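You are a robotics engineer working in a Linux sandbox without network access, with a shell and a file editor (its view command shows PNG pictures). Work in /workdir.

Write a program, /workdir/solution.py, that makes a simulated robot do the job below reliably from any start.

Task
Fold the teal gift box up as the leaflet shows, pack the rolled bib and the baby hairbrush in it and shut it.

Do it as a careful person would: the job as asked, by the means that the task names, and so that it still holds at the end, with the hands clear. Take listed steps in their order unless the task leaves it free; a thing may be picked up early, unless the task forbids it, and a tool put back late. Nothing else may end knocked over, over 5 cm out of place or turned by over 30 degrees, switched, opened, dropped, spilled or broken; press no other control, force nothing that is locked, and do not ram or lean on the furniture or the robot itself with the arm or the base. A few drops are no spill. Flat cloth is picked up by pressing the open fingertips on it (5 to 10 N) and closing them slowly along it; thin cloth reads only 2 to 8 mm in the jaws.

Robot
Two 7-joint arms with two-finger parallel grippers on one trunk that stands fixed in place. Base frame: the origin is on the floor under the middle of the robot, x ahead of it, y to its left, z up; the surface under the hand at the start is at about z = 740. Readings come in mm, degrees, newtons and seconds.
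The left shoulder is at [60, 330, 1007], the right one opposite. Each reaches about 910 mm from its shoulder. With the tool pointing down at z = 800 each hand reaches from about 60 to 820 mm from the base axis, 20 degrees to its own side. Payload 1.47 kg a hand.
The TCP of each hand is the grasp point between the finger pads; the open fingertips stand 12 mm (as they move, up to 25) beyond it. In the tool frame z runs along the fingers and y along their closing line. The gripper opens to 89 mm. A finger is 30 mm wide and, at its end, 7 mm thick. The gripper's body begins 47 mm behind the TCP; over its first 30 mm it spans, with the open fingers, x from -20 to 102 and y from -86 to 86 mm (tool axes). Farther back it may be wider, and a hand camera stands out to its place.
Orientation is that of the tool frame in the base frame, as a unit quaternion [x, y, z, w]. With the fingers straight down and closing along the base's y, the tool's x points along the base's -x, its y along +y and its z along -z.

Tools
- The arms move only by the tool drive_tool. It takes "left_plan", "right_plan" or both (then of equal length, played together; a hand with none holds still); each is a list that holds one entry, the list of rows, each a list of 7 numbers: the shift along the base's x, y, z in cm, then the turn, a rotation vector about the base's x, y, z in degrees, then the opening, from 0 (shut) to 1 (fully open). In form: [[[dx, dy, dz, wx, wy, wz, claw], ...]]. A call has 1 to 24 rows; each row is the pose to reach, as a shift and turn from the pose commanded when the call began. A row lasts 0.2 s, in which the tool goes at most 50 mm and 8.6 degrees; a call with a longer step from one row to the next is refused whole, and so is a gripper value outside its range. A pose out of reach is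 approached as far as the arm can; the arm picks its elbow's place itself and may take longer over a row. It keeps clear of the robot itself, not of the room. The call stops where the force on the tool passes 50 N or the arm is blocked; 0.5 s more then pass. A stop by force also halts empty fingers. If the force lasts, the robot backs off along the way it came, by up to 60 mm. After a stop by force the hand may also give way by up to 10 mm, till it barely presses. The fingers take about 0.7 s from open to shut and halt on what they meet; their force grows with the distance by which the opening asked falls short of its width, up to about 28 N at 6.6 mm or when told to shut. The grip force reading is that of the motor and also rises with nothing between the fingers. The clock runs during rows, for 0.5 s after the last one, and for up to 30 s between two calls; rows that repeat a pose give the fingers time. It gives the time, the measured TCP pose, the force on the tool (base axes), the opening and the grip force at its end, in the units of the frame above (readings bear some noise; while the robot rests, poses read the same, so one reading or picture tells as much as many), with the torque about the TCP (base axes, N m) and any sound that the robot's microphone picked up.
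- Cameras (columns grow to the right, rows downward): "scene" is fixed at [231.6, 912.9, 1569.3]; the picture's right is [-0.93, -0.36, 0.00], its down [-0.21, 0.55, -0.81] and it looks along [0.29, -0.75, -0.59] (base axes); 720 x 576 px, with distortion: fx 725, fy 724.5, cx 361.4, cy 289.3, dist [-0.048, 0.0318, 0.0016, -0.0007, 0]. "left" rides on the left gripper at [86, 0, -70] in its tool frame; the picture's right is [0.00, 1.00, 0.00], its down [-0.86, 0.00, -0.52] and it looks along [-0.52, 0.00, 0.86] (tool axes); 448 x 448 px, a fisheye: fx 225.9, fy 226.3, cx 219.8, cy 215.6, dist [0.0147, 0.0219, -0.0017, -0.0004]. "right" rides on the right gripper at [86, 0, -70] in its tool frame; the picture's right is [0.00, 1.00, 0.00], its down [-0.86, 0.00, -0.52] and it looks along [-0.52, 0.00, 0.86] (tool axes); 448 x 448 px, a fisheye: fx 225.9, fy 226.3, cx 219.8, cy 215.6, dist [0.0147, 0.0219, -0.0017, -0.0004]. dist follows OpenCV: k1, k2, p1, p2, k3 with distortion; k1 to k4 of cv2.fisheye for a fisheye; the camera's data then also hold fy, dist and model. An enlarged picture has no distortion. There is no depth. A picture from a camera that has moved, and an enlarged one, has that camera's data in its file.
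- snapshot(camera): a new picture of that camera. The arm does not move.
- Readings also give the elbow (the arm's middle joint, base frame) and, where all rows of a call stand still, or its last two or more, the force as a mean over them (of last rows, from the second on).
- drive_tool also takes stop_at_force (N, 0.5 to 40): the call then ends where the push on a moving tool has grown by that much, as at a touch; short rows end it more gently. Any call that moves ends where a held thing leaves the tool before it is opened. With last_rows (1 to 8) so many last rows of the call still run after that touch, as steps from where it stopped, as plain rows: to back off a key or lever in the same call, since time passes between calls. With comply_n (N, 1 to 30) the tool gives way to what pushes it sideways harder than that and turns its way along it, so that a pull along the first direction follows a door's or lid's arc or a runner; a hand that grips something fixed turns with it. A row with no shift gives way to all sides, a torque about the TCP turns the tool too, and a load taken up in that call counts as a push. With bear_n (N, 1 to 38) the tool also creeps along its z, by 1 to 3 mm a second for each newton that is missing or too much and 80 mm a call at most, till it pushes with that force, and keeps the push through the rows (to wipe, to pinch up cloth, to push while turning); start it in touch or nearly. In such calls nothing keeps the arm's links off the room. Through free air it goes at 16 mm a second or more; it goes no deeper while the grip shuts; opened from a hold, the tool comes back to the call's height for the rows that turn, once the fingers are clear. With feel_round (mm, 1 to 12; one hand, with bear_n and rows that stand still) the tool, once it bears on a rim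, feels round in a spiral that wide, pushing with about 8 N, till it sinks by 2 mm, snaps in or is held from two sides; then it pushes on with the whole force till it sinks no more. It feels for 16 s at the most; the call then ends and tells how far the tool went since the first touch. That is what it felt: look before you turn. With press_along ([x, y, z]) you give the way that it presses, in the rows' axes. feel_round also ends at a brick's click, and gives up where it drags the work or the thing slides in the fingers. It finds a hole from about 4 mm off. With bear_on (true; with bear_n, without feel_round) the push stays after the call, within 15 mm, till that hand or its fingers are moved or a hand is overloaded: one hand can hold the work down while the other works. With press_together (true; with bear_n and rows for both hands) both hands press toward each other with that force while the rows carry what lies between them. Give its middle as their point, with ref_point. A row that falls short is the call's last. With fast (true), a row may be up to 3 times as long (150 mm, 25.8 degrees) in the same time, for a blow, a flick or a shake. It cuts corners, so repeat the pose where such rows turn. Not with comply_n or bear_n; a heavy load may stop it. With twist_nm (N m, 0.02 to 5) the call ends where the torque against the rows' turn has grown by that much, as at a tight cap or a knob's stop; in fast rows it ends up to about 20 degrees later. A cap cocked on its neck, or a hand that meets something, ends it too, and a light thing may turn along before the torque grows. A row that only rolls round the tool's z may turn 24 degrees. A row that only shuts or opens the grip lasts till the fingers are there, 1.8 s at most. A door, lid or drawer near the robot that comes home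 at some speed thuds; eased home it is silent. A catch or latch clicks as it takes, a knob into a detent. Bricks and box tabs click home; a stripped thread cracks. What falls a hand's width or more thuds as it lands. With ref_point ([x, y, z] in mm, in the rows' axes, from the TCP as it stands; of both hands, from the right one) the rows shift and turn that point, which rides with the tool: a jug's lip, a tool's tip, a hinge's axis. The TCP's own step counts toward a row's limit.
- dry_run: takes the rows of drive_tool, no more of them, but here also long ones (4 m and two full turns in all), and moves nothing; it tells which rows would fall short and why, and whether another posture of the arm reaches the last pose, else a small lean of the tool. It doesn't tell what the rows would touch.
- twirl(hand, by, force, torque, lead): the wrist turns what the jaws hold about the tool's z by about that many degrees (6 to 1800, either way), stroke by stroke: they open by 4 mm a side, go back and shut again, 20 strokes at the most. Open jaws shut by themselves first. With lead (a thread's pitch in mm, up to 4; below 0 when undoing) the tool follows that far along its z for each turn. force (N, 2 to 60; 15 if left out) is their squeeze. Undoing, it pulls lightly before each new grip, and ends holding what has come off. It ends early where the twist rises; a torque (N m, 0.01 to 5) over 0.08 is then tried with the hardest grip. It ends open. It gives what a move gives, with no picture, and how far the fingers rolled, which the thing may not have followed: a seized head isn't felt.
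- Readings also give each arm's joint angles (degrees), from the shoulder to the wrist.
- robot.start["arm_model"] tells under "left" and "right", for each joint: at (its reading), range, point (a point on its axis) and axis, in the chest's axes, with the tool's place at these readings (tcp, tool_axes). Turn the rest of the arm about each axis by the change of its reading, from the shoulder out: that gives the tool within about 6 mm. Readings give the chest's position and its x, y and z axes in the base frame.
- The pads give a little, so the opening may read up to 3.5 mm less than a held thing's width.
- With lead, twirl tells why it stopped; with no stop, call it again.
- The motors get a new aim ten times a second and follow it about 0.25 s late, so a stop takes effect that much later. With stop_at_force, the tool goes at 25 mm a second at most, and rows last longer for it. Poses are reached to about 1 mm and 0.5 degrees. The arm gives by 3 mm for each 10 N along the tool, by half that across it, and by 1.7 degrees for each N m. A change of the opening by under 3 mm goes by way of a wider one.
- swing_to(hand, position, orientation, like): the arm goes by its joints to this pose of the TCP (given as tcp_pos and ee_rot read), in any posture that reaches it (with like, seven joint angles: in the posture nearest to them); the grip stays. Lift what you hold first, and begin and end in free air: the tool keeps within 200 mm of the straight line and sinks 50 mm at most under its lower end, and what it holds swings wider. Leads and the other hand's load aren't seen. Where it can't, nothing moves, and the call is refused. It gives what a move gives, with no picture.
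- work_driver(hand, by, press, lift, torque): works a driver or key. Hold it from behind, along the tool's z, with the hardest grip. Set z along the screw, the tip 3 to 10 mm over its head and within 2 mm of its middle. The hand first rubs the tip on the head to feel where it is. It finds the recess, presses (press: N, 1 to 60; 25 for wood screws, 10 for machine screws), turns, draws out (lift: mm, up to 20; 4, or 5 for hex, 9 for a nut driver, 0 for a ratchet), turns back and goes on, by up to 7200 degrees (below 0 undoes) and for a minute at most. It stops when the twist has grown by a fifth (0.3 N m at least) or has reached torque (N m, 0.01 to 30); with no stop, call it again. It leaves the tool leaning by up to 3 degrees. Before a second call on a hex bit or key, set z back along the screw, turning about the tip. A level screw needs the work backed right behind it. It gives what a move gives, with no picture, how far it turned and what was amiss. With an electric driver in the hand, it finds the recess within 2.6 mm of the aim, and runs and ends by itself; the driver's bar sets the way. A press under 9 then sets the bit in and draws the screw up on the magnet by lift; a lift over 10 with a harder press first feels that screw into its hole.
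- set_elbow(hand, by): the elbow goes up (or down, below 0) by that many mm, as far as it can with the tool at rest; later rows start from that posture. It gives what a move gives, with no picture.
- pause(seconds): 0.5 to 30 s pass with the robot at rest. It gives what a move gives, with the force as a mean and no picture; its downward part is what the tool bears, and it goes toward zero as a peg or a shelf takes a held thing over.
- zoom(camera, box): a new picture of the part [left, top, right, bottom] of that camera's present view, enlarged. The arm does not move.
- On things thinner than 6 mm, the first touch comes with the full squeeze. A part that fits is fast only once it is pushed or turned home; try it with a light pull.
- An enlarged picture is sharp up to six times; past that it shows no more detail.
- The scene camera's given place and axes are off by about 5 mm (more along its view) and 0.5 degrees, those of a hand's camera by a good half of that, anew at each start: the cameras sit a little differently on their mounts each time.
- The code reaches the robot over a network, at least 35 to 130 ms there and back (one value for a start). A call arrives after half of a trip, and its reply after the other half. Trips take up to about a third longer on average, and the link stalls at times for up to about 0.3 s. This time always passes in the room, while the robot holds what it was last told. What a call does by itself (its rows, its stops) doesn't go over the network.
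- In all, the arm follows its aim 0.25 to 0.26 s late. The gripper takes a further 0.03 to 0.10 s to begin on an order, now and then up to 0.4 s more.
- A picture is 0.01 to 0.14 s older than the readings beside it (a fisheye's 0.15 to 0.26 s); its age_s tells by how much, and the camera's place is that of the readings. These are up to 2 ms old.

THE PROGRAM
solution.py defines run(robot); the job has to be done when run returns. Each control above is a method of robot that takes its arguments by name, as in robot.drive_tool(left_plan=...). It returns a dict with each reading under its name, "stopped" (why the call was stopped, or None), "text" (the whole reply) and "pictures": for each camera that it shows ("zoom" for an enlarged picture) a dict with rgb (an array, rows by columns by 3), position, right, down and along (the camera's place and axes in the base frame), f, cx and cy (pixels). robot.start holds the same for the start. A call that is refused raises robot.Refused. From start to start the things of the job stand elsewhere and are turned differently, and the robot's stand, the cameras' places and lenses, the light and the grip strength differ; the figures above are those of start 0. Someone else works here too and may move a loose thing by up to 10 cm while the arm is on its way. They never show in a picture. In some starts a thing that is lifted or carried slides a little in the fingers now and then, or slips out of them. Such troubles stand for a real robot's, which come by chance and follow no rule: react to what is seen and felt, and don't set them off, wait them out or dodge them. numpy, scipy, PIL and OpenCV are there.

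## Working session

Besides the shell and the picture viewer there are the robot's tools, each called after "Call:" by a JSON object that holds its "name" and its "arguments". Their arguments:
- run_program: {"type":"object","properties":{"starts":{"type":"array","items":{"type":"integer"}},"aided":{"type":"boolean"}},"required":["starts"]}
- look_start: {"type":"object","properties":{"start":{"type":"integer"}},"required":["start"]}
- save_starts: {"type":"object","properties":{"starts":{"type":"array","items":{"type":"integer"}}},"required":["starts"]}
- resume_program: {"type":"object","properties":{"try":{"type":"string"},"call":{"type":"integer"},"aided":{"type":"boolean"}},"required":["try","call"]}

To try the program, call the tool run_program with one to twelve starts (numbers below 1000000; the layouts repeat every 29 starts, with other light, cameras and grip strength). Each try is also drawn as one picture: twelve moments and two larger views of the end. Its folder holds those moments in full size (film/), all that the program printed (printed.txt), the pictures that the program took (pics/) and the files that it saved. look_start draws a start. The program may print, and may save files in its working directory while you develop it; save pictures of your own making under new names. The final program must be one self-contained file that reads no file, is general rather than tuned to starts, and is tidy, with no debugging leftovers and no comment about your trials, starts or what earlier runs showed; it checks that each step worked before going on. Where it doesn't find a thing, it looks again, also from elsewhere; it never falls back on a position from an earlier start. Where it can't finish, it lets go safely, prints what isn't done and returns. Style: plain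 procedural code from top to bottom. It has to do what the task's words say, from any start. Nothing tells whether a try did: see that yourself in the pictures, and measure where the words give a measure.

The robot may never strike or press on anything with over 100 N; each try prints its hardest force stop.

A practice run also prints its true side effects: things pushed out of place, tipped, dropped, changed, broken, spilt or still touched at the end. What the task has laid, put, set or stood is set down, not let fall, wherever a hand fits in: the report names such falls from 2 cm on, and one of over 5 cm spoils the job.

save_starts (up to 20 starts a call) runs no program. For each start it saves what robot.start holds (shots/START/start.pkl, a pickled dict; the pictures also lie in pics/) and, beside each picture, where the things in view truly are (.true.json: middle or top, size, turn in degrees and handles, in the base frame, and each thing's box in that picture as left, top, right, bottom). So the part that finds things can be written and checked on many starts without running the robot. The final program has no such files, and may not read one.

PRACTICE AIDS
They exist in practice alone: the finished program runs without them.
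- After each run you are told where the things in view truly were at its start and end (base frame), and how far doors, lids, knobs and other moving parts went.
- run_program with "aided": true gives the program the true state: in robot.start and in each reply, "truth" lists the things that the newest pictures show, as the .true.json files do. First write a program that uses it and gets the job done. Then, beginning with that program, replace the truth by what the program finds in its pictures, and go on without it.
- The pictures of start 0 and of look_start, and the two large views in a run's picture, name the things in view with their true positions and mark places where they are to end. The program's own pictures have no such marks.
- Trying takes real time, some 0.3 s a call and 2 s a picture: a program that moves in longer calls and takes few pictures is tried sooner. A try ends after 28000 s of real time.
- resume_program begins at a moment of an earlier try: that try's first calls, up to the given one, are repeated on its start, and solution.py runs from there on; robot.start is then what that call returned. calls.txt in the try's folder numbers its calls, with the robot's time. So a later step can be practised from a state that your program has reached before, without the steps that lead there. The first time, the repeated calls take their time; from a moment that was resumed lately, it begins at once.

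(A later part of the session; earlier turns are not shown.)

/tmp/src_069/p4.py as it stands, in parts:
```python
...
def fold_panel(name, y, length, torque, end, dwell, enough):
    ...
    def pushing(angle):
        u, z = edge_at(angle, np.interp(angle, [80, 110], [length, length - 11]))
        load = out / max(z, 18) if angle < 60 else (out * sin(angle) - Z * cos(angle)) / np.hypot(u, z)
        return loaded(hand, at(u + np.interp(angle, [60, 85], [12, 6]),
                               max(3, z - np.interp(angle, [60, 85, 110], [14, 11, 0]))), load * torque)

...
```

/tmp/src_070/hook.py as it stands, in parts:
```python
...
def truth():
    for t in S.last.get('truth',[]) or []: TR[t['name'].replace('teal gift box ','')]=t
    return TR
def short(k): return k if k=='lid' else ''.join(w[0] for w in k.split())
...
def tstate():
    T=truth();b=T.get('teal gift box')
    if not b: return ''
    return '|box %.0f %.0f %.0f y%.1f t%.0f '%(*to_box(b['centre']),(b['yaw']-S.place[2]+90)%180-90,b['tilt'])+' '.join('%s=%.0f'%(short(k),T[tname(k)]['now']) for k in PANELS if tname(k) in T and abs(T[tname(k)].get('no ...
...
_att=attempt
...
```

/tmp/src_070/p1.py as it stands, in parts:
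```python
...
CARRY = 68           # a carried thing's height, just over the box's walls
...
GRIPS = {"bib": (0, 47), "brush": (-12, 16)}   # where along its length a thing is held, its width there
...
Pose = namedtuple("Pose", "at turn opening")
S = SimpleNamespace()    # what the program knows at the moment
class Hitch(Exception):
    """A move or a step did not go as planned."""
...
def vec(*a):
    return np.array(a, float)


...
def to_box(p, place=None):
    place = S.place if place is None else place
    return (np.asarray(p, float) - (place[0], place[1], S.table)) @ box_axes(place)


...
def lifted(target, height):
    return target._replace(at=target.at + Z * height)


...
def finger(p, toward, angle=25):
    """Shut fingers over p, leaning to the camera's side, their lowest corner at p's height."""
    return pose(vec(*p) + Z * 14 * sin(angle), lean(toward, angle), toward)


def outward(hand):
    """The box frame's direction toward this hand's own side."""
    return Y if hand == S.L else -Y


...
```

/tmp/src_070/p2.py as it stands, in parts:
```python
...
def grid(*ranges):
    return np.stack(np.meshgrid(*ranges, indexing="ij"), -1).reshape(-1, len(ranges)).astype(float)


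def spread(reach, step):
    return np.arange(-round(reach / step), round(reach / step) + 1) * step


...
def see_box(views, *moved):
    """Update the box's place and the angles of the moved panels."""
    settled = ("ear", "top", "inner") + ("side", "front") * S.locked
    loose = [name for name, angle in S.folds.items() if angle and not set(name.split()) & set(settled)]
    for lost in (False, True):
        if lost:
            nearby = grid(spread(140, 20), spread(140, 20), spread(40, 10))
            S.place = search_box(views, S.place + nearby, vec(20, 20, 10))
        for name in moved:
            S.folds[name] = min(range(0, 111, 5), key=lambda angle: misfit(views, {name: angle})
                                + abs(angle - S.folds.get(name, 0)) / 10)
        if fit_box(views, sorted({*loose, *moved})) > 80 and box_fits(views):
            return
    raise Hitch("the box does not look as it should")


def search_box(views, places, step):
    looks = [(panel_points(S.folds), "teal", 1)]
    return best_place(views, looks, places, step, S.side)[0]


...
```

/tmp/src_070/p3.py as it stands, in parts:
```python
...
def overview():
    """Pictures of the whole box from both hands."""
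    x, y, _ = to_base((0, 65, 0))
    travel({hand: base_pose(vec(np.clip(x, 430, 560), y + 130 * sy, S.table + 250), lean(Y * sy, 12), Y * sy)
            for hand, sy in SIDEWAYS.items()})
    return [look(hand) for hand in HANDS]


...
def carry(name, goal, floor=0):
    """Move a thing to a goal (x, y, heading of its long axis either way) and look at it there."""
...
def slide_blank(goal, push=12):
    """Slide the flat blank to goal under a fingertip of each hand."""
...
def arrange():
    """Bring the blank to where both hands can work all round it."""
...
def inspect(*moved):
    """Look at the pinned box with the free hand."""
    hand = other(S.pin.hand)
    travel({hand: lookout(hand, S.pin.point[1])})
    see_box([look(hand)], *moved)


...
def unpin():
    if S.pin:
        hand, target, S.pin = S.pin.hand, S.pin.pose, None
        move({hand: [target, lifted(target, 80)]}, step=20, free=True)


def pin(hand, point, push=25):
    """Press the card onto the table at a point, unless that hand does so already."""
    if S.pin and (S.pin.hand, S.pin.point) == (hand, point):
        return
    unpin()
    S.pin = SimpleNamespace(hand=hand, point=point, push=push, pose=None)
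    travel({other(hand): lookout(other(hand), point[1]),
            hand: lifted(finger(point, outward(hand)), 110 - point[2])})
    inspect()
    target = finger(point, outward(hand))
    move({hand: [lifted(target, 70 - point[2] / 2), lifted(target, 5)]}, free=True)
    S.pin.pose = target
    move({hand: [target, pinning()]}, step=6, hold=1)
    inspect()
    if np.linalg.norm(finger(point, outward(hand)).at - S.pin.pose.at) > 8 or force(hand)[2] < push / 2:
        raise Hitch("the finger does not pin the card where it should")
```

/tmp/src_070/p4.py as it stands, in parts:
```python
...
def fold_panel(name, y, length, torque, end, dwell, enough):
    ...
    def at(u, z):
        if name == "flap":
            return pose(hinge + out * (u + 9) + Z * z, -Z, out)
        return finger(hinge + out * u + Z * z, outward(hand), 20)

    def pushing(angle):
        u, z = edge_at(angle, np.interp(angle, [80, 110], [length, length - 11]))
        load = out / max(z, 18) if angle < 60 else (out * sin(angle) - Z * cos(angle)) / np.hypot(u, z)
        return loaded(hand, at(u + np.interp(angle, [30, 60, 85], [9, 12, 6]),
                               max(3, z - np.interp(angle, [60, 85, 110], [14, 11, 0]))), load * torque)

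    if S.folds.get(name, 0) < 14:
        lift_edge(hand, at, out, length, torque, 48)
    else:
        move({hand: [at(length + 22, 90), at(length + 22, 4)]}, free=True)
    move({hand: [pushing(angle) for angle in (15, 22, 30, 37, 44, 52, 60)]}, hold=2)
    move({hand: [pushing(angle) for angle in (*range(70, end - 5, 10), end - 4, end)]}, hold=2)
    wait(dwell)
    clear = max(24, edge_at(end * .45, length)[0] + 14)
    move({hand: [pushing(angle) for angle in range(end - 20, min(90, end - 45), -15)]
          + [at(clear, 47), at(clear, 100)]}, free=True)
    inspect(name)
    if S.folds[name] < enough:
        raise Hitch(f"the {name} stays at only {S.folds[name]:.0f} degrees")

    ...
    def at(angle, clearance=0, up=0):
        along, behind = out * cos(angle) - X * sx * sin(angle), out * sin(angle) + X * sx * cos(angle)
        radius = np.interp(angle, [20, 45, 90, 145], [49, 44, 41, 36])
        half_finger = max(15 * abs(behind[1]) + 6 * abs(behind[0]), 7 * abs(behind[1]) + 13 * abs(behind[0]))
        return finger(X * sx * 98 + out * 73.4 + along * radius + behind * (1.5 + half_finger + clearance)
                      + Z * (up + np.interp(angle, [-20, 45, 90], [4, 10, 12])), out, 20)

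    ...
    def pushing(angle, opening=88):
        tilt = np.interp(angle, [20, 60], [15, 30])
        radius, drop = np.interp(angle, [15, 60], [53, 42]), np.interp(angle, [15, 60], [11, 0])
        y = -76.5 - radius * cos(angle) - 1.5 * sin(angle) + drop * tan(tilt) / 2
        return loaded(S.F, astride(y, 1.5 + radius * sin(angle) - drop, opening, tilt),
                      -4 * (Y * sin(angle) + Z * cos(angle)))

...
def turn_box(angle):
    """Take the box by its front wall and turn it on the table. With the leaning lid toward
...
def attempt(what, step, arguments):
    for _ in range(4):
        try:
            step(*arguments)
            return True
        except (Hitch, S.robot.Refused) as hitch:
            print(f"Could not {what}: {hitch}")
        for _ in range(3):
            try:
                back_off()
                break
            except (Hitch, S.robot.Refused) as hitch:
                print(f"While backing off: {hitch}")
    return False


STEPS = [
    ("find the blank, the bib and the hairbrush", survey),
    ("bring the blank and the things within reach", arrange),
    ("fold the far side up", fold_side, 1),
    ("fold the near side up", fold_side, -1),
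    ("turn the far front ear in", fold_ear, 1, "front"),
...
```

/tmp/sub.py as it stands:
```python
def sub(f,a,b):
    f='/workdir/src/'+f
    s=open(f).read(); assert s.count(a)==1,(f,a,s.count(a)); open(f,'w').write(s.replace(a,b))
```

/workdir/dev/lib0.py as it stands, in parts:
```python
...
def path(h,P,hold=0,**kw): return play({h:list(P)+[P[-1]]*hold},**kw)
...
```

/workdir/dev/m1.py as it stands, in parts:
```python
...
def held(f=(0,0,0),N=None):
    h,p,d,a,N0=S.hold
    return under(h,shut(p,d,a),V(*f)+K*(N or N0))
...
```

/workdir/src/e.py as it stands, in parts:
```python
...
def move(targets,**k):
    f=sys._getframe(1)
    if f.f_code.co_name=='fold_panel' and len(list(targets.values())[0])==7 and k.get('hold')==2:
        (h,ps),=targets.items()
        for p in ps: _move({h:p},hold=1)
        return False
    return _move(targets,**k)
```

```bash
cd /workdir; python3 - <<'E'
import sys; sys.path.insert(0,'/tmp')
from sub import sub
sub('p4.py','''at(u + np.interp(angle, [30, 60, 85], [9, 12, 6]),''','''at(u + np.interp(angle, [60, 85], [12, 6]),''')
sub('p4.py','''[14, 11, 0]''','''[15, 11, 0]''')
sub('p4.py','''    move({hand: [pushing(angle) for angle in (15, 22, 30, 37, 44, 52, 60)]}, hold=2)
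''','''    move({hand: [pushing(15)] * 3 + [pushing(angle) for angle in (22, 30, 37, 44, 52, 60)]}, hold=2)
''')
E
./vb.sh 070_start6 549 660 150 | sed -E 's/ t0 fw=.*//' | cut -c1-150; python3 rs.py 070_start27 3 4
```

```text
overview:745 t550|F -131.2 68.9 250.1 F 0 -1 0|L 132.3 62.2 249.5 F -0 1 1 |box 0 1 1 y0.6
  see(pack) t550 [577.6 -61.4  91.5] n678 mis 0/2216 0/2238 err -0.4 -1.6 y-0.5 bw=35/35 fw=97/93 f=55/58 lid=1/-0 nw=91/90
== 16 pack the hairbrush t549.5 |box 0 2 1 y0.5
overview:745 t552|F -130.8 68.0 250.3 F -0 -1 -1|L 130.6 61.6 249.5 F 1 1 0 |box 0 2 1 y0.5
  see(pack) t552 [577.5 -61.5  91.4] n672 mis 0/2250 0/2234 err -0.5 -1.5 y-0.6 bw=35/35 fw=98/93 f=55/58 lid=1/-0 nw=91/90
hover_over:777 t556|F -368.3 56.4 112.4 F 0 -0 -0 w40.0|L 362.9 68.7 240.0 F -1 0 -0 |box 1 2 1 y0.6
  find brush [ 541.4 -435.3   -3.7] 0.95 err [-0.6  0.7] 1
hover_over:777 t557|F -371.2 58.1 112.7 F 1 -1 -0 w40.0|L 363.3 68.6 240.2 F 1 0 -1 |box 1 2 1 y0.6
  find brush [ 541.7 -435.6   -3.6] 0.95 err [-0.3  0.4] 1
pick:794 t559|F -374.2 57.4 73.5 F -0 0 -0 w40.0|L 363.3 68.5 240.2 F 0 0 1 |box 1 2 1 y0.6
  find brush [ 542.6 -435.6   -3.4] 0.94 err [0.6 0.4] 2
pick:803 t563|F -370.9 57.1 2.2 F -0 0 -1 w40.0|L 363.3 68.5 240.2 F -1 -0 0 |box 1 2 1 y0.6
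pick:806 t564|F -370.9 57.2 1.6 F -1 0 -0|L 363.3 68.5 240.2 F -0 0 0 |box 1 2 1 y0.6
pick:808 t566|F -370.9 57.2 2.2 F -0 0 0 w40.0|L 363.3 68.5 240.2 F -1 -1 0 |box 1 2 1 y0.6
# Could not pack the hairbrush: the brush is not between the fingers
back_off:1445 t567|F -370.9 57.2 2.2 F -1 -0 -0 w40.0|L 363.3 68.5 240.2 F -0 -0 0 |box 1 2 1 y0.6
back_off:1445 t570|F -368.1 57.4 225.6 F 2 0 1 w40.0|L 363.3 68.5 240.2 F 0 0 -0 |box 1 2 1 y0.6
overview:745 t573|F -130.2 67.9 250.1 F -0 0 0|L 131.3 60.3 250.4 F 0 -0 0 |box 1 2 1 y0.6
  see(pack) t573 [577.5 -61.4  91.5] n684 mis 0/2233 0/2241 err -0.4 -1.4 y-0.5 bw=35/35 fw=98/93 f=53/58 lid=1/-0 nw=91/90
hover_over:777 t577|F -373.8 56.7 112.1 F -1 0 0 w40.0|L 361.3 69.8 241.8 F -0 0 -0 |box 0 1 1 y0.5
  find brush [ 525.3 -367.   346.7] 0.88 err [ 1.3 -0. ] 2
hover_over:777 t579|F -373.8 56.6 112.2 F -1 -1 -1 w40.0|L 363.7 67.2 239.5 F -0 1 0 |box 0 1 1 y0.5
hover_over:777 t580|F -299.7 72.7 114.0 F -0 0 -0 w40.0|L 363.9 67.3 239.5 F 0 0 0 |box 0 1 1 y0.5
  find brush [ 524.9 -367.   346.6] 0.96 err [ 0.9 -0. ] 2
hover_over:777 t582|F -301.7 71.7 112.7 F -0 0 0 w40.0|L 363.7 67.1 239.5 F -0 -0 -0 |box 0 1 1 y0.5
hover_over:777 t584|F -301.7 71.9 112.6 F -0 0 -0 w40.0|L 363.6 67.3 239.5 F 0 -0 -0 |box 0 1 1 y0.5
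  find brush [ 524.7 -366.5  346.9] 0.96 err [0.7 0.5] 2
pick:794 t585|F -299.8 73.1 72.1 F 0 0 0 w40.0|L 363.6 67.3 239.5 F 0 0 -0 |box 0 1 1 y0.5
  find brush [ 524.2 -366.6  346.1] 0.95 err [0.2 0.4] 1
pick:803 t589|F -300.8 72.0 2.0 F 1 0 0 w40.0|L 363.6 67.3 239.5 F 1 0 0 |box 0 1 1 y0.5
pick:806 t591|F -300.8 71.8 0.7 F -0 -1 0 w17.0|L 363.6 67.3 239.5 F -0 0 0 |box 0 1 1 y0.5
carry:837 t592|F -301.5 73.2 12.6 F -0 -0 0 w17.0|L 363.6 67.2 239.5 F 0 -0 0|held -305 58 25 t0 g28 |box 0 1 1 y0.5
carry:838 t593|F -300.8 73.7 70.0 F 0 -0 -0 w17.0|L 363.5 67.2 239.5 F -0 -1 0|held -305 58 82 t0 g28 |box 0 1 1 y0.5
   ! stopped in row 13 (right hand): the held thing left the tool
set_down:817 t596|F -91.9 2.5 72.3 F 2 1 1|L 364.6 67.5 239.1 F -0 0 0|held -168 20 12 t0 g22 |box 0 1 1 y0.5
# Could not pack the hairbrush: a hand was stopped in row 13 (right hand): the held thing left the tool
back_off:1445 t597|F -95.8 1.5 72.2 F -0 -0 -0|L 363.4 67.3 239.5 F -1 -0 0 |box 0 1 1 y0.5
back_off:1445 t599|F -141.2 2.4 226.3 F 1 -1 -1|L 363.7 67.3 239.5 F -0 0 -0 |box 0 1 1 y0.5
  find bib [549.1 -66.4  90. ] 1.00 err [0.1 2.6] -1
  find brush [ 563.  -231.1   33.5] 0.85 err [ 1.  -1.1] -0
overview:745 t605|F -131.0 67.8 250.0 F -1 0 -1|L 363.6 67.3 239.5 F 0 1 -0 |box 0 1 1 y0.5
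overview:745 t607|F -131.2 67.7 249.9 F 0 -0 -1|L 128.6 61.7 250.8 F 1 0 0 |box 0 1 1 y0.5
  see(pack) t607 [577.7 -61.   91.5] n666 mis 0/2255 0/2233 err -0.1 -1.7 y-0.5 bw=35/35 fw=97/93 f=54/58 lid=1/-0 nw=91/90
hover_over:777 t610|F -131.3 68.0 250.0 F -0 -0 -0|L 364.5 68.1 238.7 F 0 0 -1 |box 0 2 1 y0.5
hover_over:777 t615|F -176.0 30.2 112.5 F 0 -1 -0 w40.1|L 364.1 68.0 238.7 F 1 -0 -1 |box 0 2 1 y0.5
  find brush [ 562.  -230.7   35.1] 0.88 err [ 0.  -0.7] 1
hover_over:777 t617|F -175.9 30.0 113.0 F -0 -1 0 w40.1|L 363.2 67.6 239.7 F 0 -0 0 |box 0 2 1 y0.5
  find brush [ 562.3 -230.4   35.4] 0.88 err [ 0.3 -0.4] 1
pick:794 t618|F -175.2 30.1 72.5 F -1 1 -0 w40.1|L 363.3 67.6 239.7 F -0 0 -0 |box 0 2 1 y0.5
  find brush [ 563.1 -230.2   35.2] 0.88 err [ 1.1 -0.2] 1
pick:803 t622|F -176.2 28.2 1.3 F -1 -0 0 w40.1|L 363.5 67.3 240.6 F 0 -0 0 |box 0 2 1 y0.5
pick:806 t624|F -175.7 28.3 1.4 F 0 0 1 w16.8|L 363.5 67.4 240.7 F 0 -0 0 |box 0 2 1 y0.5
carry:837 t625|F -176.3 29.1 12.9 F 0 -1 -0 w16.8|L 363.5 67.3 240.6 F 0 -0 0|held -167 15 24 t0 g28 |box 0 2 1 y0.5
carry:838 t626|F -176.8 28.0 67.9 F 1 -1 -1 w16.8|L 363.4 67.3 240.6 F 0 0 -1|held -168 14 79 t0 g28 |box 0 2 1 y0.5
set_down:817 t629|F -12.4 -26.6 73.1 F -0 0 -0 w16.8|L 363.7 67.4 240.7 F 0 -0 1|held 4 -27 84 t0 g28 |box 0 2 1 y0.5
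set_down:818 t632|F -11.2 -26.1 4.3 F 0 -1 3 w16.8|L 363.5 67.4 240.7 F -0 -1 -1|held 5 -26 16 t0 g28 |box 0 2 1 y0.5
set_down:822 t634|F -11.3 -25.5 3.4 F 1 -0 0 w31.5|L 363.5 67.4 240.7 F 0 -1 0 |box 0 2 1 y0.5
set_down:823 t635|F -11.6 -24.8 112.7 F 1 -0 0 w31.5|L 363.5 67.3 240.6 F -1 -0 -0 |box 0 2 1 y0.5
  find brush [603.9 -55.9  91.1] 0.94 err [-0.1 -0.9] 0
overview:745 t641|F -125.9 64.3 244.5 F -1 -0 1|L 363.4 67.5 240.8 F 0 -1 -0 |box 0 2 1 y0.5
overview:745 t642|F -130.4 68.7 250.3 F -1 -0 1|L 363.4 67.3 240.7 F 0 0 1 |box 0 2 1 y0.5
overview:745 t645|F -130.2 68.7 250.3 F -0 0 0|L 130.2 62.4 253.4 F 1 -0 -0 |box 0 2 1 y0.5
  see(pack) t645 [578.  -62.2  91.4] n666 mis 0/2065 0/2124 err -1.2 -2.0 y-0.6 bw=35/35 fw=99/93 f=53/58 lid=1/-0 nw=92/90
== 17 turn the box back t644.6 |box 1 2 1 y0.6
overview:745 t647|F -129.9 68.3 250.1 F 0 -0 1|L 131.2 62.9 253.6 F -0 -0 -1 |box 1 2 1 y0.6
overview:745 t648|F -129.9 68.4 250.1 F 0 -1 0|L 130.5 61.0 249.2 F 0 -1 -1 |box 1 2 1 y0.6
  see(turn_box) t648 [577.6 -61.3  91.5] n686 mis 0/2124 0/2118 err -0.4 -1.6 y-0.5 bw=35/35 fw=98/93 f=54/58 lid=1/-0 nw=91/90
turn_box:1272 t651|F -130.5 68.3 250.1 F 0 0 -0|L 283.4 71.0 238.1 F -0 -0 0 |box 0 2 1 y0.5
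turn_box:1272 t656|F -6.0 -67.9 119.6 F -0 -0 0 w32.2|L 283.1 70.8 238.1 F 0 0 -1 |box 0 2 1 y0.5
turn_box:1272 t657|F 0.8 -73.5 78.6 F 1 -1 0 w32.2|L 283.1 70.9 238.1 F -0 0 1 |box 0 2 1 y0.5
turn_box:1274 t660|F -1.0 -73.4 34.5 F 0 0 0 w32.2|L 283.0 70.8 238.2 F -0 -0 -1 |box 0 2 1 y0.5
04:18:32
070_start27
120.6
71 120.6 s drive_tool
72 120.7 s snapshot
```

Call:
{"name": "resume_program", "arguments": {"try": "070_start27", "call": 72, "aided": true}}

```text
start 27: the program ran to its end; ended at 153 s after 13 calls; force stops 0; side effects: gift box is still touched; picture: runs/072_start27/film.png
truly, at the start (base frame, mm): teal gift box middle [597.0, 54.0, 741.0], turned -27.0 degrees; rolled bib middle [492.0, 385.0, 753.0], turned 168.0 degrees; teal gift box inside top [598.0, 55.0, 743.0], turned -27.0 degrees; baby hairbrush middle [696.0, -206.0, 752.0], turned 130.0 degrees; teal gift box left lid wing middle [590.0, 287.0, 741.0], turned to 0.0 degrees (shut 90.0, open 0.0); teal gift box left back ear middle [534.0, 201.0, 741.0], turned to 0.0 degrees (shut 90.0, open 0.0); teal gift box right front ear middle [660.0, -94.0, 741.0], turned to -0.0 degrees (shut 90.0, open 0.0); teal gift box lid middle [689.0, 233.0, 741.0], turned to 0.0 degrees (shut 90.0, open 0.0); teal gift box back wall middle [644.0, 146.0, 741.0], turned to -0.0 degrees (shut 90.0, open 0.0); teal gift box inner wall middle [523.0, -91.0, 741.0], turned to -0.0 degrees (shut 90.0, open 0.0); teal gift box lid flap middle [731.0, 316.0, 741.0], turned to 0.0 degrees (shut 90.0, open 0.0); teal gift box wall top middle [536.0, -65.0, 741.0], turned to -0.0 degrees (shut 90.0, open 0.0); teal gift box front wall middle [550.0, -38.0, 741.0], turned to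 -0.0 degrees (shut 90.0, open 0.0); teal gift box left side middle [487.0, 110.0, 741.0], turned to 0.0 degrees (shut 90.0, open 0.0); teal gift box right side middle [706.0, -3.0, 741.0], turned to 0.0 degrees (shut 90.0, open 0.0); teal gift box right lid wing middle [790.0, 184.0, 741.0], turned to 0.0 degrees (shut 90.0, open 0.0)
truly, at the end (base frame, mm): teal gift box middle [560.0, 50.0, 741.0], turned -9.0 degrees; rolled bib middle [504.0, 440.0, 753.0], turned -179.0 degrees; teal gift box inside top [560.0, 52.0, 743.0], turned -9.0 degrees; baby hairbrush middle [696.0, -206.0, 752.0], turned 130.0 degrees; teal gift box back wall middle [576.0, 152.0, 741.0], turned to 0.1 degrees (shut 90.0, open 0.0); teal gift box left side middle [461.0, 66.0, 768.0], turned to 82.9 degrees (shut 90.0, open 0.0); teal gift box right side middle [659.0, 35.0, 768.0], turned to 81.8 degrees (shut 90.0, open 0.0); teal gift box front wall middle [543.0, -52.0, 742.0], turned to 0.0 degrees (shut 90.0, open 0.0); teal gift box left back ear middle [477.0, 167.0, 768.0], turned to -0.4 degrees (shut 90.0, open 0.0); teal gift box right back ear middle [675.0, 136.0, 768.0], turned to -0.7 degrees (shut 90.0, open 0.0); teal gift box wall top middle [539.0, -81.0, 742.0], turned to -0.1 degrees (shut 90.0, open 0.0); teal gift box left front ear middle [445.0, -35.0, 768.0], turned to -0.3 degrees (shut 90.0, open 0.0); teal gift box right front ear middle [643.0, -67.0, 768.0], turned to -0.7 degrees (shut 90.0, open 0.0); teal gift box inner wall middle [534.0, -110.0, 742.0], turned to 0.0 degrees (shut 90.0, open 0.0); teal gift box lid middle [591.0, 249.0, 742.0], turned to -0.1 degrees (shut 90.0, open 0.0); teal gift box right lid wing middle [703.0, 235.0,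 742.0], turned to 0.1 degrees (shut 90.0, open 0.0)
truly, parts that move: teal gift box left lid wing turns from 90 (shut) to 0 (open) degrees: 0 at the start, 0 to 0.1 on the way, 0.1 at the end; teal gift box left back ear turns from 90 (shut) to 0 (open) degrees: 0 at the start, -12.4 to 0.1 on the way, -0.4 at the end; teal gift box right front ear turns from 90 (shut) to 0 (open) degrees: -0 at the start, -0.7 to -0 on the way, -0.7 at the end; teal gift box lid turns from 90 (shut) to 0 (open) degrees: 0 at the start, -0.1 to 0 on the way, -0.1 at the end; teal gift box back wall turns from 90 (shut) to 0 (open) degrees: -0 at the start, -0 to 0.1 on the way, 0.1 at the end; teal gift box inner wall turns from 90 (shut) to 0 (open) degrees: -0 at the start, -0 to -0 on the way, 0 at the end; teal gift box lid flap turns from 90 (shut) to 0 (open) degrees: 0 at the start, 0 to 0 on the way, 0 at the end; teal gift box wall top turns from 90 (shut) to 0 (open) degrees: -0 at the start, -0.1 to -0 on the way, -0.1 at the end
```

```bash
cd /workdir; ./fp.sh 072; python3 - <<'E'
import sys; sys.path.insert(0,'/tmp')
from sub import sub
sub('p2.py','spread(140, 20), spread(40, 10))','spread(140, 20), spread(90, 10))')
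sub('p3.py','''    inspect()
    target = finger(point, outward(hand))
''','''    inspect()
    if np.linalg.norm(S.place - S.bench) > 30 and (S.locked or "wall top" not in S.folds):
        S.pin = None
        if S.locked:
            turn_box(0)
        else:
            arrange()
        return pin(hand, point, push)
    target = finger(point, outward(hand))
''')
sub('p4.py','''    for _ in range(4):
        try:
            step(*arguments)''','''    for _ in range(6):
        try:
            step(*arguments)''')
E
python3 rs.py 070_start27 16 16; cat >> src/e.py <<'E'
_r2=run
def run(robot):
    _r2(robot)
    views=overview(); p0=S.place.copy(); f0=dict(S.folds); rng=np.random.default_rng(0)
    global log
    l0=log; res=[]
    for i in range(24):
        S.folds=dict(f0); d=vec(*rng.uniform(-75,75,2),rng.uniform(-90,90)); S.place=p0+d
        log=lambda *a:None
        try: see_box(views); r='ok'
        except Hitch: r='HITCH'
        log=l0
        log('test',d,r,S.place-p0,{short(k):round(S.folds[k]-f0[k]) for k in f0 if abs(S.folds[k]-f0[k])>5})
E
./b.sh
```

```text
072_start27 | ns 19>57
04:20:17
070_start27
596.8
309 596.8 s drive_tool
310 596.9 s snapshot
311 597.0 s snapshot
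04:20:17
```

Call:
{"name": "resume_program", "arguments": {"try": "070_start27", "call": 311, "aided": true}}

```text
start 27: the program ran to its end; ended at 599 s after 3 calls; force stops 0; side effects: none; picture: runs/073_start27/film.png
truly, at the start (base frame, mm): teal gift box middle [597.0, 54.0, 741.0], turned -27.0 degrees; rolled bib middle [492.0, 385.0, 753.0], turned 168.0 degrees; teal gift box inside top [598.0, 55.0, 743.0], turned -27.0 degrees; baby hairbrush middle [696.0, -206.0, 752.0], turned 130.0 degrees; teal gift box left lid wing middle [590.0, 287.0, 741.0], turned to 0.0 degrees (shut 90.0, open 0.0); teal gift box left back ear middle [534.0, 201.0, 741.0], turned to 0.0 degrees (shut 90.0, open 0.0); teal gift box right front ear middle [660.0, -94.0, 741.0], turned to -0.0 degrees (shut 90.0, open 0.0); teal gift box lid middle [689.0, 233.0, 741.0], turned to 0.0 degrees (shut 90.0, open 0.0); teal gift box back wall middle [644.0, 146.0, 741.0], turned to -0.0 degrees (shut 90.0, open 0.0); teal gift box inner wall middle [523.0, -91.0, 741.0], turned to -0.0 degrees (shut 90.0, open 0.0); teal gift box lid flap middle [731.0, 316.0, 741.0], turned to 0.0 degrees (shut 90.0, open 0.0); teal gift box wall top middle [536.0, -65.0, 741.0], turned to -0.0 degrees (shut 90.0, open 0.0); teal gift box front wall middle [550.0, -38.0, 741.0], turned to -0.0 degrees (shut 90.0, open 0.0); teal gift box left side middle [487.0, 110.0, 741.0], turned to 0.0 degrees (shut 90.0, open 0.0); teal gift box right side middle [706.0, -3.0, 741.0], turned to 0.0 degrees (shut 90.0, open 0.0); teal gift box right lid wing middle [790.0, 184.0, 741.0], turned to 0.0 degrees (shut 90.0, open 0.0)
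truly, at the end (base frame, mm): teal gift box middle [559.0, 51.0, 741.0], turned 81.0 degrees; rolled bib middle [528.0, 49.0, 756.0], turned 80.0 degrees; teal gift box inside top [557.0, 51.0, 743.0], turned 81.0 degrees; baby hairbrush middle [696.0, -206.0, 752.0], turned 130.0 degrees; teal gift box right lid wing middle [405.0, 167.0, 832.0], turned to 95.2 degrees (shut 90.0, open 0.0); teal gift box left lid wing middle [377.0, -13.0, 832.0], turned to 89.7 degrees (shut 90.0, open 0.0); teal gift box lid flap middle [326.0, 88.0, 877.0], turned to 58.4 degrees (shut 90.0, open 0.0); teal gift box left side middle [544.0, -45.0, 768.0], turned to 89.0 degrees (shut 90.0, open 0.0); teal gift box right back ear middle [499.0, 129.0, 769.0], turned to 93.7 degrees (shut 90.0, open 0.0); teal gift box left back ear middle [478.0, -5.0, 769.0], turned to 95.0 degrees (shut 90.0, open 0.0); teal gift box lid middle [382.0, 79.0, 813.0], turned to -0.1 degrees (shut 90.0, open 0.0); teal gift box right side middle [574.0, 147.0, 768.0], turned to 89.0 degrees (shut 90.0, open 0.0); teal gift box wall top middle [631.0, 40.0, 795.0], turned to 86.1 degrees (shut 90.0, open 0.0); teal gift box back wall middle [462.0, 67.0, 757.0], turned to 35.3 degrees (shut 90.0, open 0.0); teal gift box inner wall middle [628.0, 40.0, 769.0], turned to 93.1 degrees (shut 90.0, open 0.0); teal gift box front wall middle [635.0, 39.0, 768.0], turned to 89.5 degrees (shut 90.0, open 0.0)
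truly, parts that move: teal gift box left lid wing turns from 90 (shut) to 0 (open) degrees: 0 at the start, 0 to 156.7 on the way, 89.7 at the end; teal gift box left back ear turns from 90 (shut) to 0 (open) degrees: 0 at the start, -10.9 to 165.3 on the way, 95 at the end; teal gift box right front ear turns from 90 (shut) to 0 (open) degrees: -0 at the start, -0.7 to 140.1 on the way, 89.6 at the end; teal gift box lid turns from 90 (shut) to 0 (open) degrees: 0 at the start, -2.1 to 8.3 on the way, -0.1 at the end; teal gift box back wall turns from 90 (shut) to 0 (open) degrees: -0 at the start, -0.3 to 83.4 on the way, 35.3 at the end; teal gift box inner wall turns from 90 (shut) to 0 (open) degrees: -0 at the start, -0 to 108.7 on the way, 93.1 at the end; teal gift box lid flap turns from 90 (shut) to 0 (open) degrees: 0 at the start, 0 to 105.4 on the way, 58.4 at the end; teal gift box wall top turns from 90 (shut) to 0 (open) degrees: -0 at the start, -0.1 to 151 on the way, 86.1 at the end
```

```bash
cd /workdir; cut -c1-150 runs/073*/log.txt
```

```text
== end |box -0 1 1 y0.1 t0 fw=90 wt=86 iw=93 bw=35 f=58 ns=89 nfe=90 nbe=95 nw=90 fs=89 ffe=90 fbe=94 fw=95
test [ 20.5 -34.5 -82.6] ok [-0.4  0.4  0.1] {}
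test [-72.5  47.   74.3] ok [1.  0.2 0. ] {}
test [16.  34.4  7.9] ok [ 0.9  0.2 -0. ] {}
test [ 65.3  47.4 -89.5] ok [-0.4  0.4  0.1] {}
test [ 53.6 -70.   41.3] ok [ 0.9  0.2 -0. ] {}
test [-48.7  54.5   7.5] ok [ 0.9  0.2 -0. ] {}
test [-30.  -11.6 -84.9] ok [-0.8  0.2  0.2] {'nw': -27}
test [-56.4  25.6  26.5] ok [ 0.9  0.1 -0. ] {}
test [ 17.3 -17.4  89.5] ok [ 0.9  0.1 -0. ] {}
test [72.1 27.8 27.1] ok [ 0.9  0.2 -0. ] {}
test [ 28.3 -16.7 -65.7] ok [ 0.9  0.1 -0. ] {}
test [ 33.2   3.8 -34.2] ok [ 0.9  0.1 -0. ] {}
test [-2.1 58.4 78.1] ok [1.  0.2 0. ] {}
test [-21.3  10.7 -32.1] ok [ 0.9  0.2 -0. ] {}
test [ 14.1 -24.3 -19.5] ok [ 0.9  0.1 -0. ] {}
test [ 58.5 -40.9  22.2] ok [ 0.9  0.1 -0. ] {}
test [-62.4  49.9  51.7] ok [ 0.9  0.2 -0. ] {}
test [-39.1  56.5 -79.5] ok [ 0.9  0.2 -0. ] {}
test [-24.6 -52.5  -8.9] ok [-0.3  0.4  0.1] {}
test [ 44.4 -40.4 -80.6] ok [-0.4  0.4  0.1] {}
test [-14.3 -45.2 -73.7] ok [-0.4  0.4  0. ] {}
test [ 12.  -30.2  31. ] ok [ 0.9  0.1 -0. ] {}
test [-45.1  66.3 -24.3] ok [ 0.9  0.1 -0. ] {}
test [-59.2  19.4  76.9] ok [ 0.9  0.2 -0. ] {}
```

```bash
cd /workdir; python3 - <<'E'
import sys; sys.path.insert(0,'/tmp')
from sub import sub
sub('p2.py','''    for lost in (False, True):
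        if lost:
            nearby = grid(spread(140, 20), spread(140, 20), spread(90, 10))
            S.place = search_box(views, S.place + nearby, vec(20, 20, 10))
''','''    place, folds = S.place, dict(S.folds)
    for lost in (False, True):
        if lost:
            nearby = grid(spread(140, 20), spread(140, 20), spread(90, 10))
            S.folds = folds
            S.place = search_box(views, place + nearby, vec(20, 20, 10))
''')
E
python3 rs.py 070_start15 2 13; cat >> src/e.py <<'E'
_a2=attempt
def attempt(what,step,arguments):
    n=[e[0] for e in STEPS].index(what)
    if n in (2,5):
        unpin(); p=S.place.copy(); slide_blank(p+((75,-30,14) if n==2 else (40,60,-12))); S.place=p; log('SECRETLY MOVED',tstate())
    if n==11:
        b=S.bench; p=S.place.copy(); S.bench=b+(50,-60,-20); turn_box(0); S.bench=b; S.place=p; log('SECRETLY MOVED',tstate())
    return _a2(what,step,arguments)
E
./b.sh
```

```text
04:27:44
070_start15
68.7
39 68.7 s drive_tool
40 68.7 s snapshot
41 68.8 s snapshot
04:27:44
```

Call:
{"name": "resume_program", "arguments": {"try": "070_start15", "call": 41, "aided": true}}

```text
start 15: the program ran to its end; ended at 545 s after 267 calls; force stops 0; side effects: gift box lid is still touched; picture: runs/074_start15/film.png
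truly, at the start (base frame, mm): teal gift box middle [554.0, -5.0, 741.0], turned 172.0 degrees; rolled bib middle [500.0, 287.0, 753.0], turned 72.0 degrees; teal gift box inside top [554.0, -6.0, 743.0], turned 172.0 degrees; baby hairbrush middle [588.0, -407.0, 752.0], turned 108.0 degrees; teal gift box inner wall middle [577.0, 156.0, 741.0], turned to -0.0 degrees (shut 90.0, open 0.0); teal gift box wall top middle [573.0, 127.0, 741.0], turned to -0.0 degrees (shut 90.0, open 0.0); teal gift box front wall middle [569.0, 98.0, 741.0], turned to -0.0 degrees (shut 90.0, open 0.0); teal gift box left front ear middle [690.0, 80.0, 741.0], turned to -0.0 degrees (shut 90.0, open 0.0); teal gift box right front ear middle [447.0, 114.0, 741.0], turned to -0.0 degrees (shut 90.0, open 0.0); thumb nut middle [475.0, -634.0, 748.0], turned 90.0 degrees; thumb nut middle [475.0, -572.0, 748.0], turned 90.0 degrees; thumb nut middle [475.0, -696.0, 748.0], turned 90.0 degrees; thumb nut middle [475.0, -510.0, 748.0], turned 90.0 degrees; teal gift box left side middle [676.0, -22.0, 741.0], turned to 0.0 degrees (shut 90.0, open 0.0); teal gift box right side middle [432.0, 12.0, 741.0], turned to 0.0 degrees (shut 90.0, open 0.0); plain roller middle [630.0, -638.0, 760.0], turned -90.0 degrees
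truly, at the end (base frame, mm): teal gift box middle [576.0, 63.0, 742.0], turned 178.0 degrees; rolled bib middle [505.0, 310.0, 753.0], turned 0.0 degrees; teal gift box inside top [576.0, 62.0, 743.0], turned 178.0 degrees; baby hairbrush middle [588.0, -407.0, 752.0], turned 108.0 degrees; teal gift box lid middle [569.0, -138.0, 741.0], turned to 0.1 degrees (shut 90.0, open 0.0); teal gift box right lid wing middle [478.0, -138.0, 762.0], turned to 92.6 degrees (shut 90.0, open 0.0); teal gift box back wall middle [573.0, -40.0, 741.0], turned to -0.1 degrees (shut 90.0, open 0.0); teal gift box left lid wing middle [659.0, -144.0, 762.0], turned to 95.6 degrees (shut 90.0, open 0.0); teal gift box lid flap middle [566.0, -221.0, 760.0], turned to 58.7 degrees (shut 90.0, open 0.0); teal gift box right back ear middle [505.0, -13.0, 769.0], turned to 79.7 degrees (shut 90.0, open 0.0); teal gift box left back ear middle [642.0, -17.0, 769.0], turned to 80.1 degrees (shut 90.0, open 0.0); teal gift box right side middle [479.0, 67.0, 768.0], turned to 88.9 degrees (shut 90.0, open 0.0); teal gift box left side middle [673.0, 60.0, 768.0], turned to 88.9 degrees (shut 90.0, open 0.0); teal gift box inner wall middle [579.0, 133.0, 769.0], turned to 94.4 degrees (shut 90.0, open 0.0); teal gift box wall top middle [579.0, 137.0, 795.0], turned to 84.8 degrees (shut 90.0, open 0.0); teal gift box front wall middle [579.0, 140.0, 768.0], turned to 89.5 degrees (shut 90.0, open 0.0)
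truly, parts that move: teal gift box inner wall turns from 90 (shut) to 0 (open) degrees: -0 at the start, -0 to 109.1 on the way, 94.4 at the end; teal gift box wall top turns from 90 (shut) to 0 (open) degrees: -0 at the start, -0.1 to 154.3 on the way, 84.8 at the end; teal gift box front wall turns from 90 (shut) to 0 (open) degrees: -0 at the start, -0.1 to 90.5 on the way, 89.5 at the end; teal gift box left front ear turns from 90 (shut) to 0 (open) degrees: -0 at the start, -10.6 to 143.1 on the way, 89.6 at the end; teal gift box right front ear turns from 90 (shut) to 0 (open) degrees: -0 at the start, -13 to 142.8 on the way, 89.6 at the end; teal gift box left side turns from 90 (shut) to 0 (open) degrees: 0 at the start, 0 to 139.8 on the way, 88.9 at the end; teal gift box right side turns from 90 (shut) to 0 (open) degrees: 0 at the start, 0 to 140.9 on the way, 88.9 at the end; teal gift box lid flap turns from 90 (shut) to 0 (open) degrees: 0 at the start, -0.1 to 105.5 on the way, 58.7 at the end
```

```bash
cd /workdir; cut -c1-150 runs/074*/log.txt | grep -v find
```

```text
  see(slide_blank) t71 [557.4  26.7  -1.2] n858 mis 0/3584 0/3583 err 0.4 0.3 y-0.2 
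SECRETLY MOVED |box 64 25 2 y12.2 t0 
== 2 fold the far side up t80.2 |box 64 25 2 y12.2 t0 
  see(pin) t85 [558.6  33.8   1.3] n104 mis 1138/4284 err -61.6 -35.2 y-9.7 
  see(pin) t85 [619.5   1.5  10.5] n680 mis 0/3631 err -1.3 -1.8 y-0.5 
  see(arrange) t89 [620.6  -0.   10.6] n1454 mis 0/3724 0/3622 err -0.4 -0.1 y-0.4 
  choose [562.  40.   0.] [] edge 380.0 0.0 1408
  see(slide_blank) t92 [620.8  -0.3  10.5] n856 mis 0/3478 0/3682 err -0.2 0.2 y-0.5 
  see(arrange) t102 [569.2  34.3   1.4] n1472 mis 0/3707 0/3889 err -0.8 -0.3 y0.4 
  choose [569.2  34.3   1.4] [] edge 380.0 0.0 1408
  see(pin) t106 [569.3  35.9   1.3] n778 mis 0/4121 err -0.7 -1.9 y0.3 
  see(pin) t111 [569.3  35.5   1.4] n748 mis 0/3559 err -0.7 -1.5 y0.4 
  see(fold_panel) t143 [568.3  35.5   1.6] n624 mis 0/3385 err 0.3 -1.5 y-0.4 fs=81/82
== 3 fold the near side up t142.6 |box -0 2 1 y0.4 t0 fs=82
  see(fold_panel) t174 [569.9  35.2   1.4] n500 mis 1/3148 err 0.9 -1.2 y-0.6 fs=82/82 ns=82/83
== 4 turn the far front ear in t174.0 |box -1 1 1 y0.6 t0 ns=83 fs=82
  see(fold_ear) t187 [568.9  35.3   1.5] n534 mis 0/3093 err -0.1 -1.3 y-0.5 ffe=81/81 fs=78/79 ns=82/83
  see(slide_blank) t192 [569.   33.1   1.4] n736 mis 0/3272 0/3672 err -0.0 0.9 y-0.6 fs=77/79 ns=82/83
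SECRETLY MOVED |box 33 -48 1 y-9.5 t0 ns=83 fs=79 ffe=80
== 5 turn the near front ear in t199.9 |box 33 -48 1 y-9.5 t0 ns=83 fs=79 ffe=80
  see(pin) t203 [567.   44.5   1.1] n70 mis 451/3895 err -34.8 38.8 y9.1 fs=64/79 ns=79/83
  see(pin) t203 [600.7  85.4  -7.8] n438 mis 0/4260 err -0.5 -1.4 y0.2 fs=78/79 ns=83/83
  see(arrange) t206 [599.9  84.   -7.9] n1044 mis 0/3224 0/3502 err -1.0 0.1 y0.1 fs=78/79 ns=84/83
  choose [568.  60.   0.] [] edge 380.0 0.0 1408
  see(slide_blank) t209 [600.5  82.7  -7.9] n710 mis 0/3247 1/3511 err -0.3 1.4 y0.1 fs=78/79 ns=81/83
  see(arrange) t218 [576.6  64.7  -2.1] n1132 mis 0/3372 0/3425 err -0.4 -0.7 y-0.1 fs=78/79 ns=83/83
  choose [576.6  64.7  -2.1] [] edge 380.0 0.0 1408
  see(pin) t224 [577.2  65.4  -2.2] n554 mis 0/3608 err 0.2 -1.4 y-0.2 fs=78/79 ns=82/83
  see(pin) t229 [577.3  65.5  -2.2] n522 mis 0/3076 err 0.2 -1.5 y-0.2 fs=78/79 ns=82/83
  see(fold_ear) t242 [576.8  65.9  -2.2] n560 mis 0/2993 err -0.3 -1.9 y-0.2 fs=78/79 nfe=81/81 ns=81/80
== 6 turn the far back ear in t242.2 |box 0 2 1 y0.2 t0 ns=80 nfe=81 fs=79 ffe=80
  see(pin) t249 [575.9  62.6  -2.2] n524 mis 0/4642 err -0.0 1.4 y-0.2 fs=79/79 ns=81/80
  see(pin) t255 [576.6  62.5  -2.2] n438 mis 11/4289 err -0.4 1.5 y-0.2 fs=79/79 ns=80/80
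  see(fold_ear) t269 [575.8  62.6  -2.2] n428 mis 13/4163 err -1.2 1.4 y-0.2 fbe=80/80 fs=79/79 ns=81/80
== 7 turn the near back ear in t268.6 |box 1 -1 1 y0.2 t0 ns=80 nfe=81 fs=79 ffe=80 fbe=80
  see(fold_ear) t282 [576.1  63.1  -2.2] n450 mis 8/4037 err -0.9 0.9 y-0.2 fs=79/79 nbe=81/80 ns=81/80
== 8 crease the top of the front wall t281.9 |box 1 -1 1 y0.2 t0 ns=80 nfe=81 nbe=80 fs=79 ffe=80 fbe=80
  see(pin) t290 [575.8  65.   -2.2] n650 mis 0/4031 err -0.2 -0.9 y-0.2 fs=79/79 ns=80/80
  see(pin) t294 [576.1  64.8  -1.9] n618 mis 0/3476 err 0.1 -0.8 y0.1 fs=79/79 ns=81/80
  see(curl_inner_wall) t329 [575.8  63.3  -2.1] n530 mis 0/2541 err -0.2 -0.3 y-0.1 fs=78/79 ns=80/80 wt=89/91
== 9 fold the front wall up and lock it t329.2 |box 0 0 1 y0.1 t0 wt=91 iw=5 ns=80 nfe=81 nbe=80 fs=79 ffe=81 fbe=80
   ! heard: click, click
  see(lock_front) t380 [575.6  62.2  -2. ] n292 mis 4/1932 err -0.4 0.8 y-0.0 fs=88/89 fw=88/90 ns=82/89
== 10 fold the lid's flap t379.9 |box 0 -1 1 y0.0 t0 fw=90 wt=83 iw=96 ns=89 nfe=90 nbe=80 fs=89 ffe=90 fbe=80
  see(pin) t388 [575.5  61.6  -2.1] n482 mis 0/2470 err 0.6 1.4 y-0.1 
  see(pin) t394 [575.6  61.8  -2.2] n456 mis 7/1928 err 0.6 1.2 y-0.2 
  see(fold_panel) t419 [575.4  61.3  -2.1] n322 mis 20/1605 err 0.4 1.7 y-0.1 f=54/59
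  see(turn_box) t426 [575.2  62.1  -2.3] n860 mis 0/2029 1/3105 err 0.2 0.9 y-0.3 f=51/59
  see(turn_box) t450 [626.4   4.9 -22.1] n824 mis 0/1965 0/2971 err 0.8 0.9 y-0.1 f=59/59
SECRETLY MOVED |box 53 53 1 y-19.9 t0 fw=90 wt=84 iw=95 f=59 ns=89 nfe=90 nbe=80 fs=89 ffe=90 fbe=80
== 11 fold the lid's far wing t449.8 |box 53 53 1 y-19.9 t0 fw=90 wt=84 iw=95 f=59 ns=89 nfe=90 nbe=80 fs=89 ffe=90 fbe=80
  see(pin) t455 [595.1  54.6  -5.7] n42 mis 169/2205 err -35.6 -45.3 y16.3 f=59/59
  see(pin) t455 [626.5   4.6 -22.1] n398 mis 0/2838 err 0.9 1.1 y-0.1 f=59/59
  see(turn_box) t459 [626.3   5.1 -22.1] n824 mis 0/1963 0/3011 err 0.7 0.7 y-0.1 f=58/59
  see(turn_box) t480 [575.8  62.9  -2.5] n832 mis 0/2020 0/3110 err -0.1 1.2 y-0.5 f=58/59
  see(pin) t486 [575.8  62.3  -2.4] n308 mis 0/2086 err -0.1 1.7 y-0.4 f=59/59
  see(pin) t490 [575.7  62.   -2.3] n324 mis 11/1600 err -0.3 1.1 y-0.3 f=59/59
  see(fold_panel) t518 [576.1  62.4  -2.5] n250 mis 10/1455 err 0.1 0.6 y-0.5 fw=96/96 f=60/59
== 12 fold the lid's near wing t518.0 |box -0 -1 2 y0.5 t0 fw=90 wt=85 iw=94 f=59 ns=89 nfe=90 nbe=80 fs=89 ffe=90 fbe=80 fw=96
  see(fold_panel) t545 [577.6  61.2  -2.4] n162 mis 14/1332 err 1.7 1.7 y-0.4 fw=97/96 f=61/59 nw=92/93
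== end |box -2 -2 2 y0.4 t0 fw=90 wt=85 iw=94 f=59 ns=89 nfe=90 nbe=80 nw=93 fs=89 ffe=90 fbe=80 fw=96
```

```bash
cd /workdir; cp -r src /tmp/src_074
cat > dev/drop.py <<'E'

NAMES={'bib':'rolled bib','brush':'baby hairbrush'}
def tpose(name):
    t=truth().get(NAMES[name])
    return '?' if not t else 'centre %s yaw %.0f tilt %.0f'%(to_box(t['centre']),(t['yaw']-S.place[2]+90)%180-90,t['tilt'])
_sd=set_down
DROP=[]
def set_down(target):
    if not DROP: return _sd(target)
    dx=DROP.pop();hand=S.held.hand;a=S.aim[hand];b=lifted(target,CARRY)
    centre=to_box(vec(*S.things[S.held.name][:2],0))[0]
    t=np.clip(1-dx/abs(centre),0,1)
    p=Pose(a.at+(b.at-a.at)*t,Rotation.from_rotvec((b.turn*a.turn.inv()).as_rotvec()*t)*a.turn,0)
    move({hand:p},step=35,hold=1)
    move({hand:p._replace(opening=GRIPS[S.held.name][1]+30)},hold=3)
    log('DROPPED at',dx,tpose(S.held.name))
    move({hand:lifted(p,60)._replace(opening=GRIPS[S.held.name][1]+30)})
    move({hand:lifted(p,60)},hold=3)
    raise Hitch('dropped')
def drops(name,y,list_):
    home=S.things[name].copy()
    for dx in list_:
        DROP.append(dx)
        ok=_att('pack '+name,pack,(name,y))
        log('RESULT',dx,ok,tpose(name),tstate()[:30])
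        if not ok: return
        if dx!=list_[-1]: carry(name,home)
E
python3 rs.py 070_start27 16 16; cat dev/drop.py >> src/e.py; cat >> src/e.py <<'E'
_r2=run
def run(robot):
    _r2(robot); S.things['brush']=S.things['brush']; carry('brush',vec(560,-330,110)); drops('brush',-26,[150,40,125,65,100,85])
E
./b.sh
```

```text
04:37:26
070_start27
596.8
309 596.8 s drive_tool
310 596.9 s snapshot
311 597.0 s snapshot
04:37:26
```

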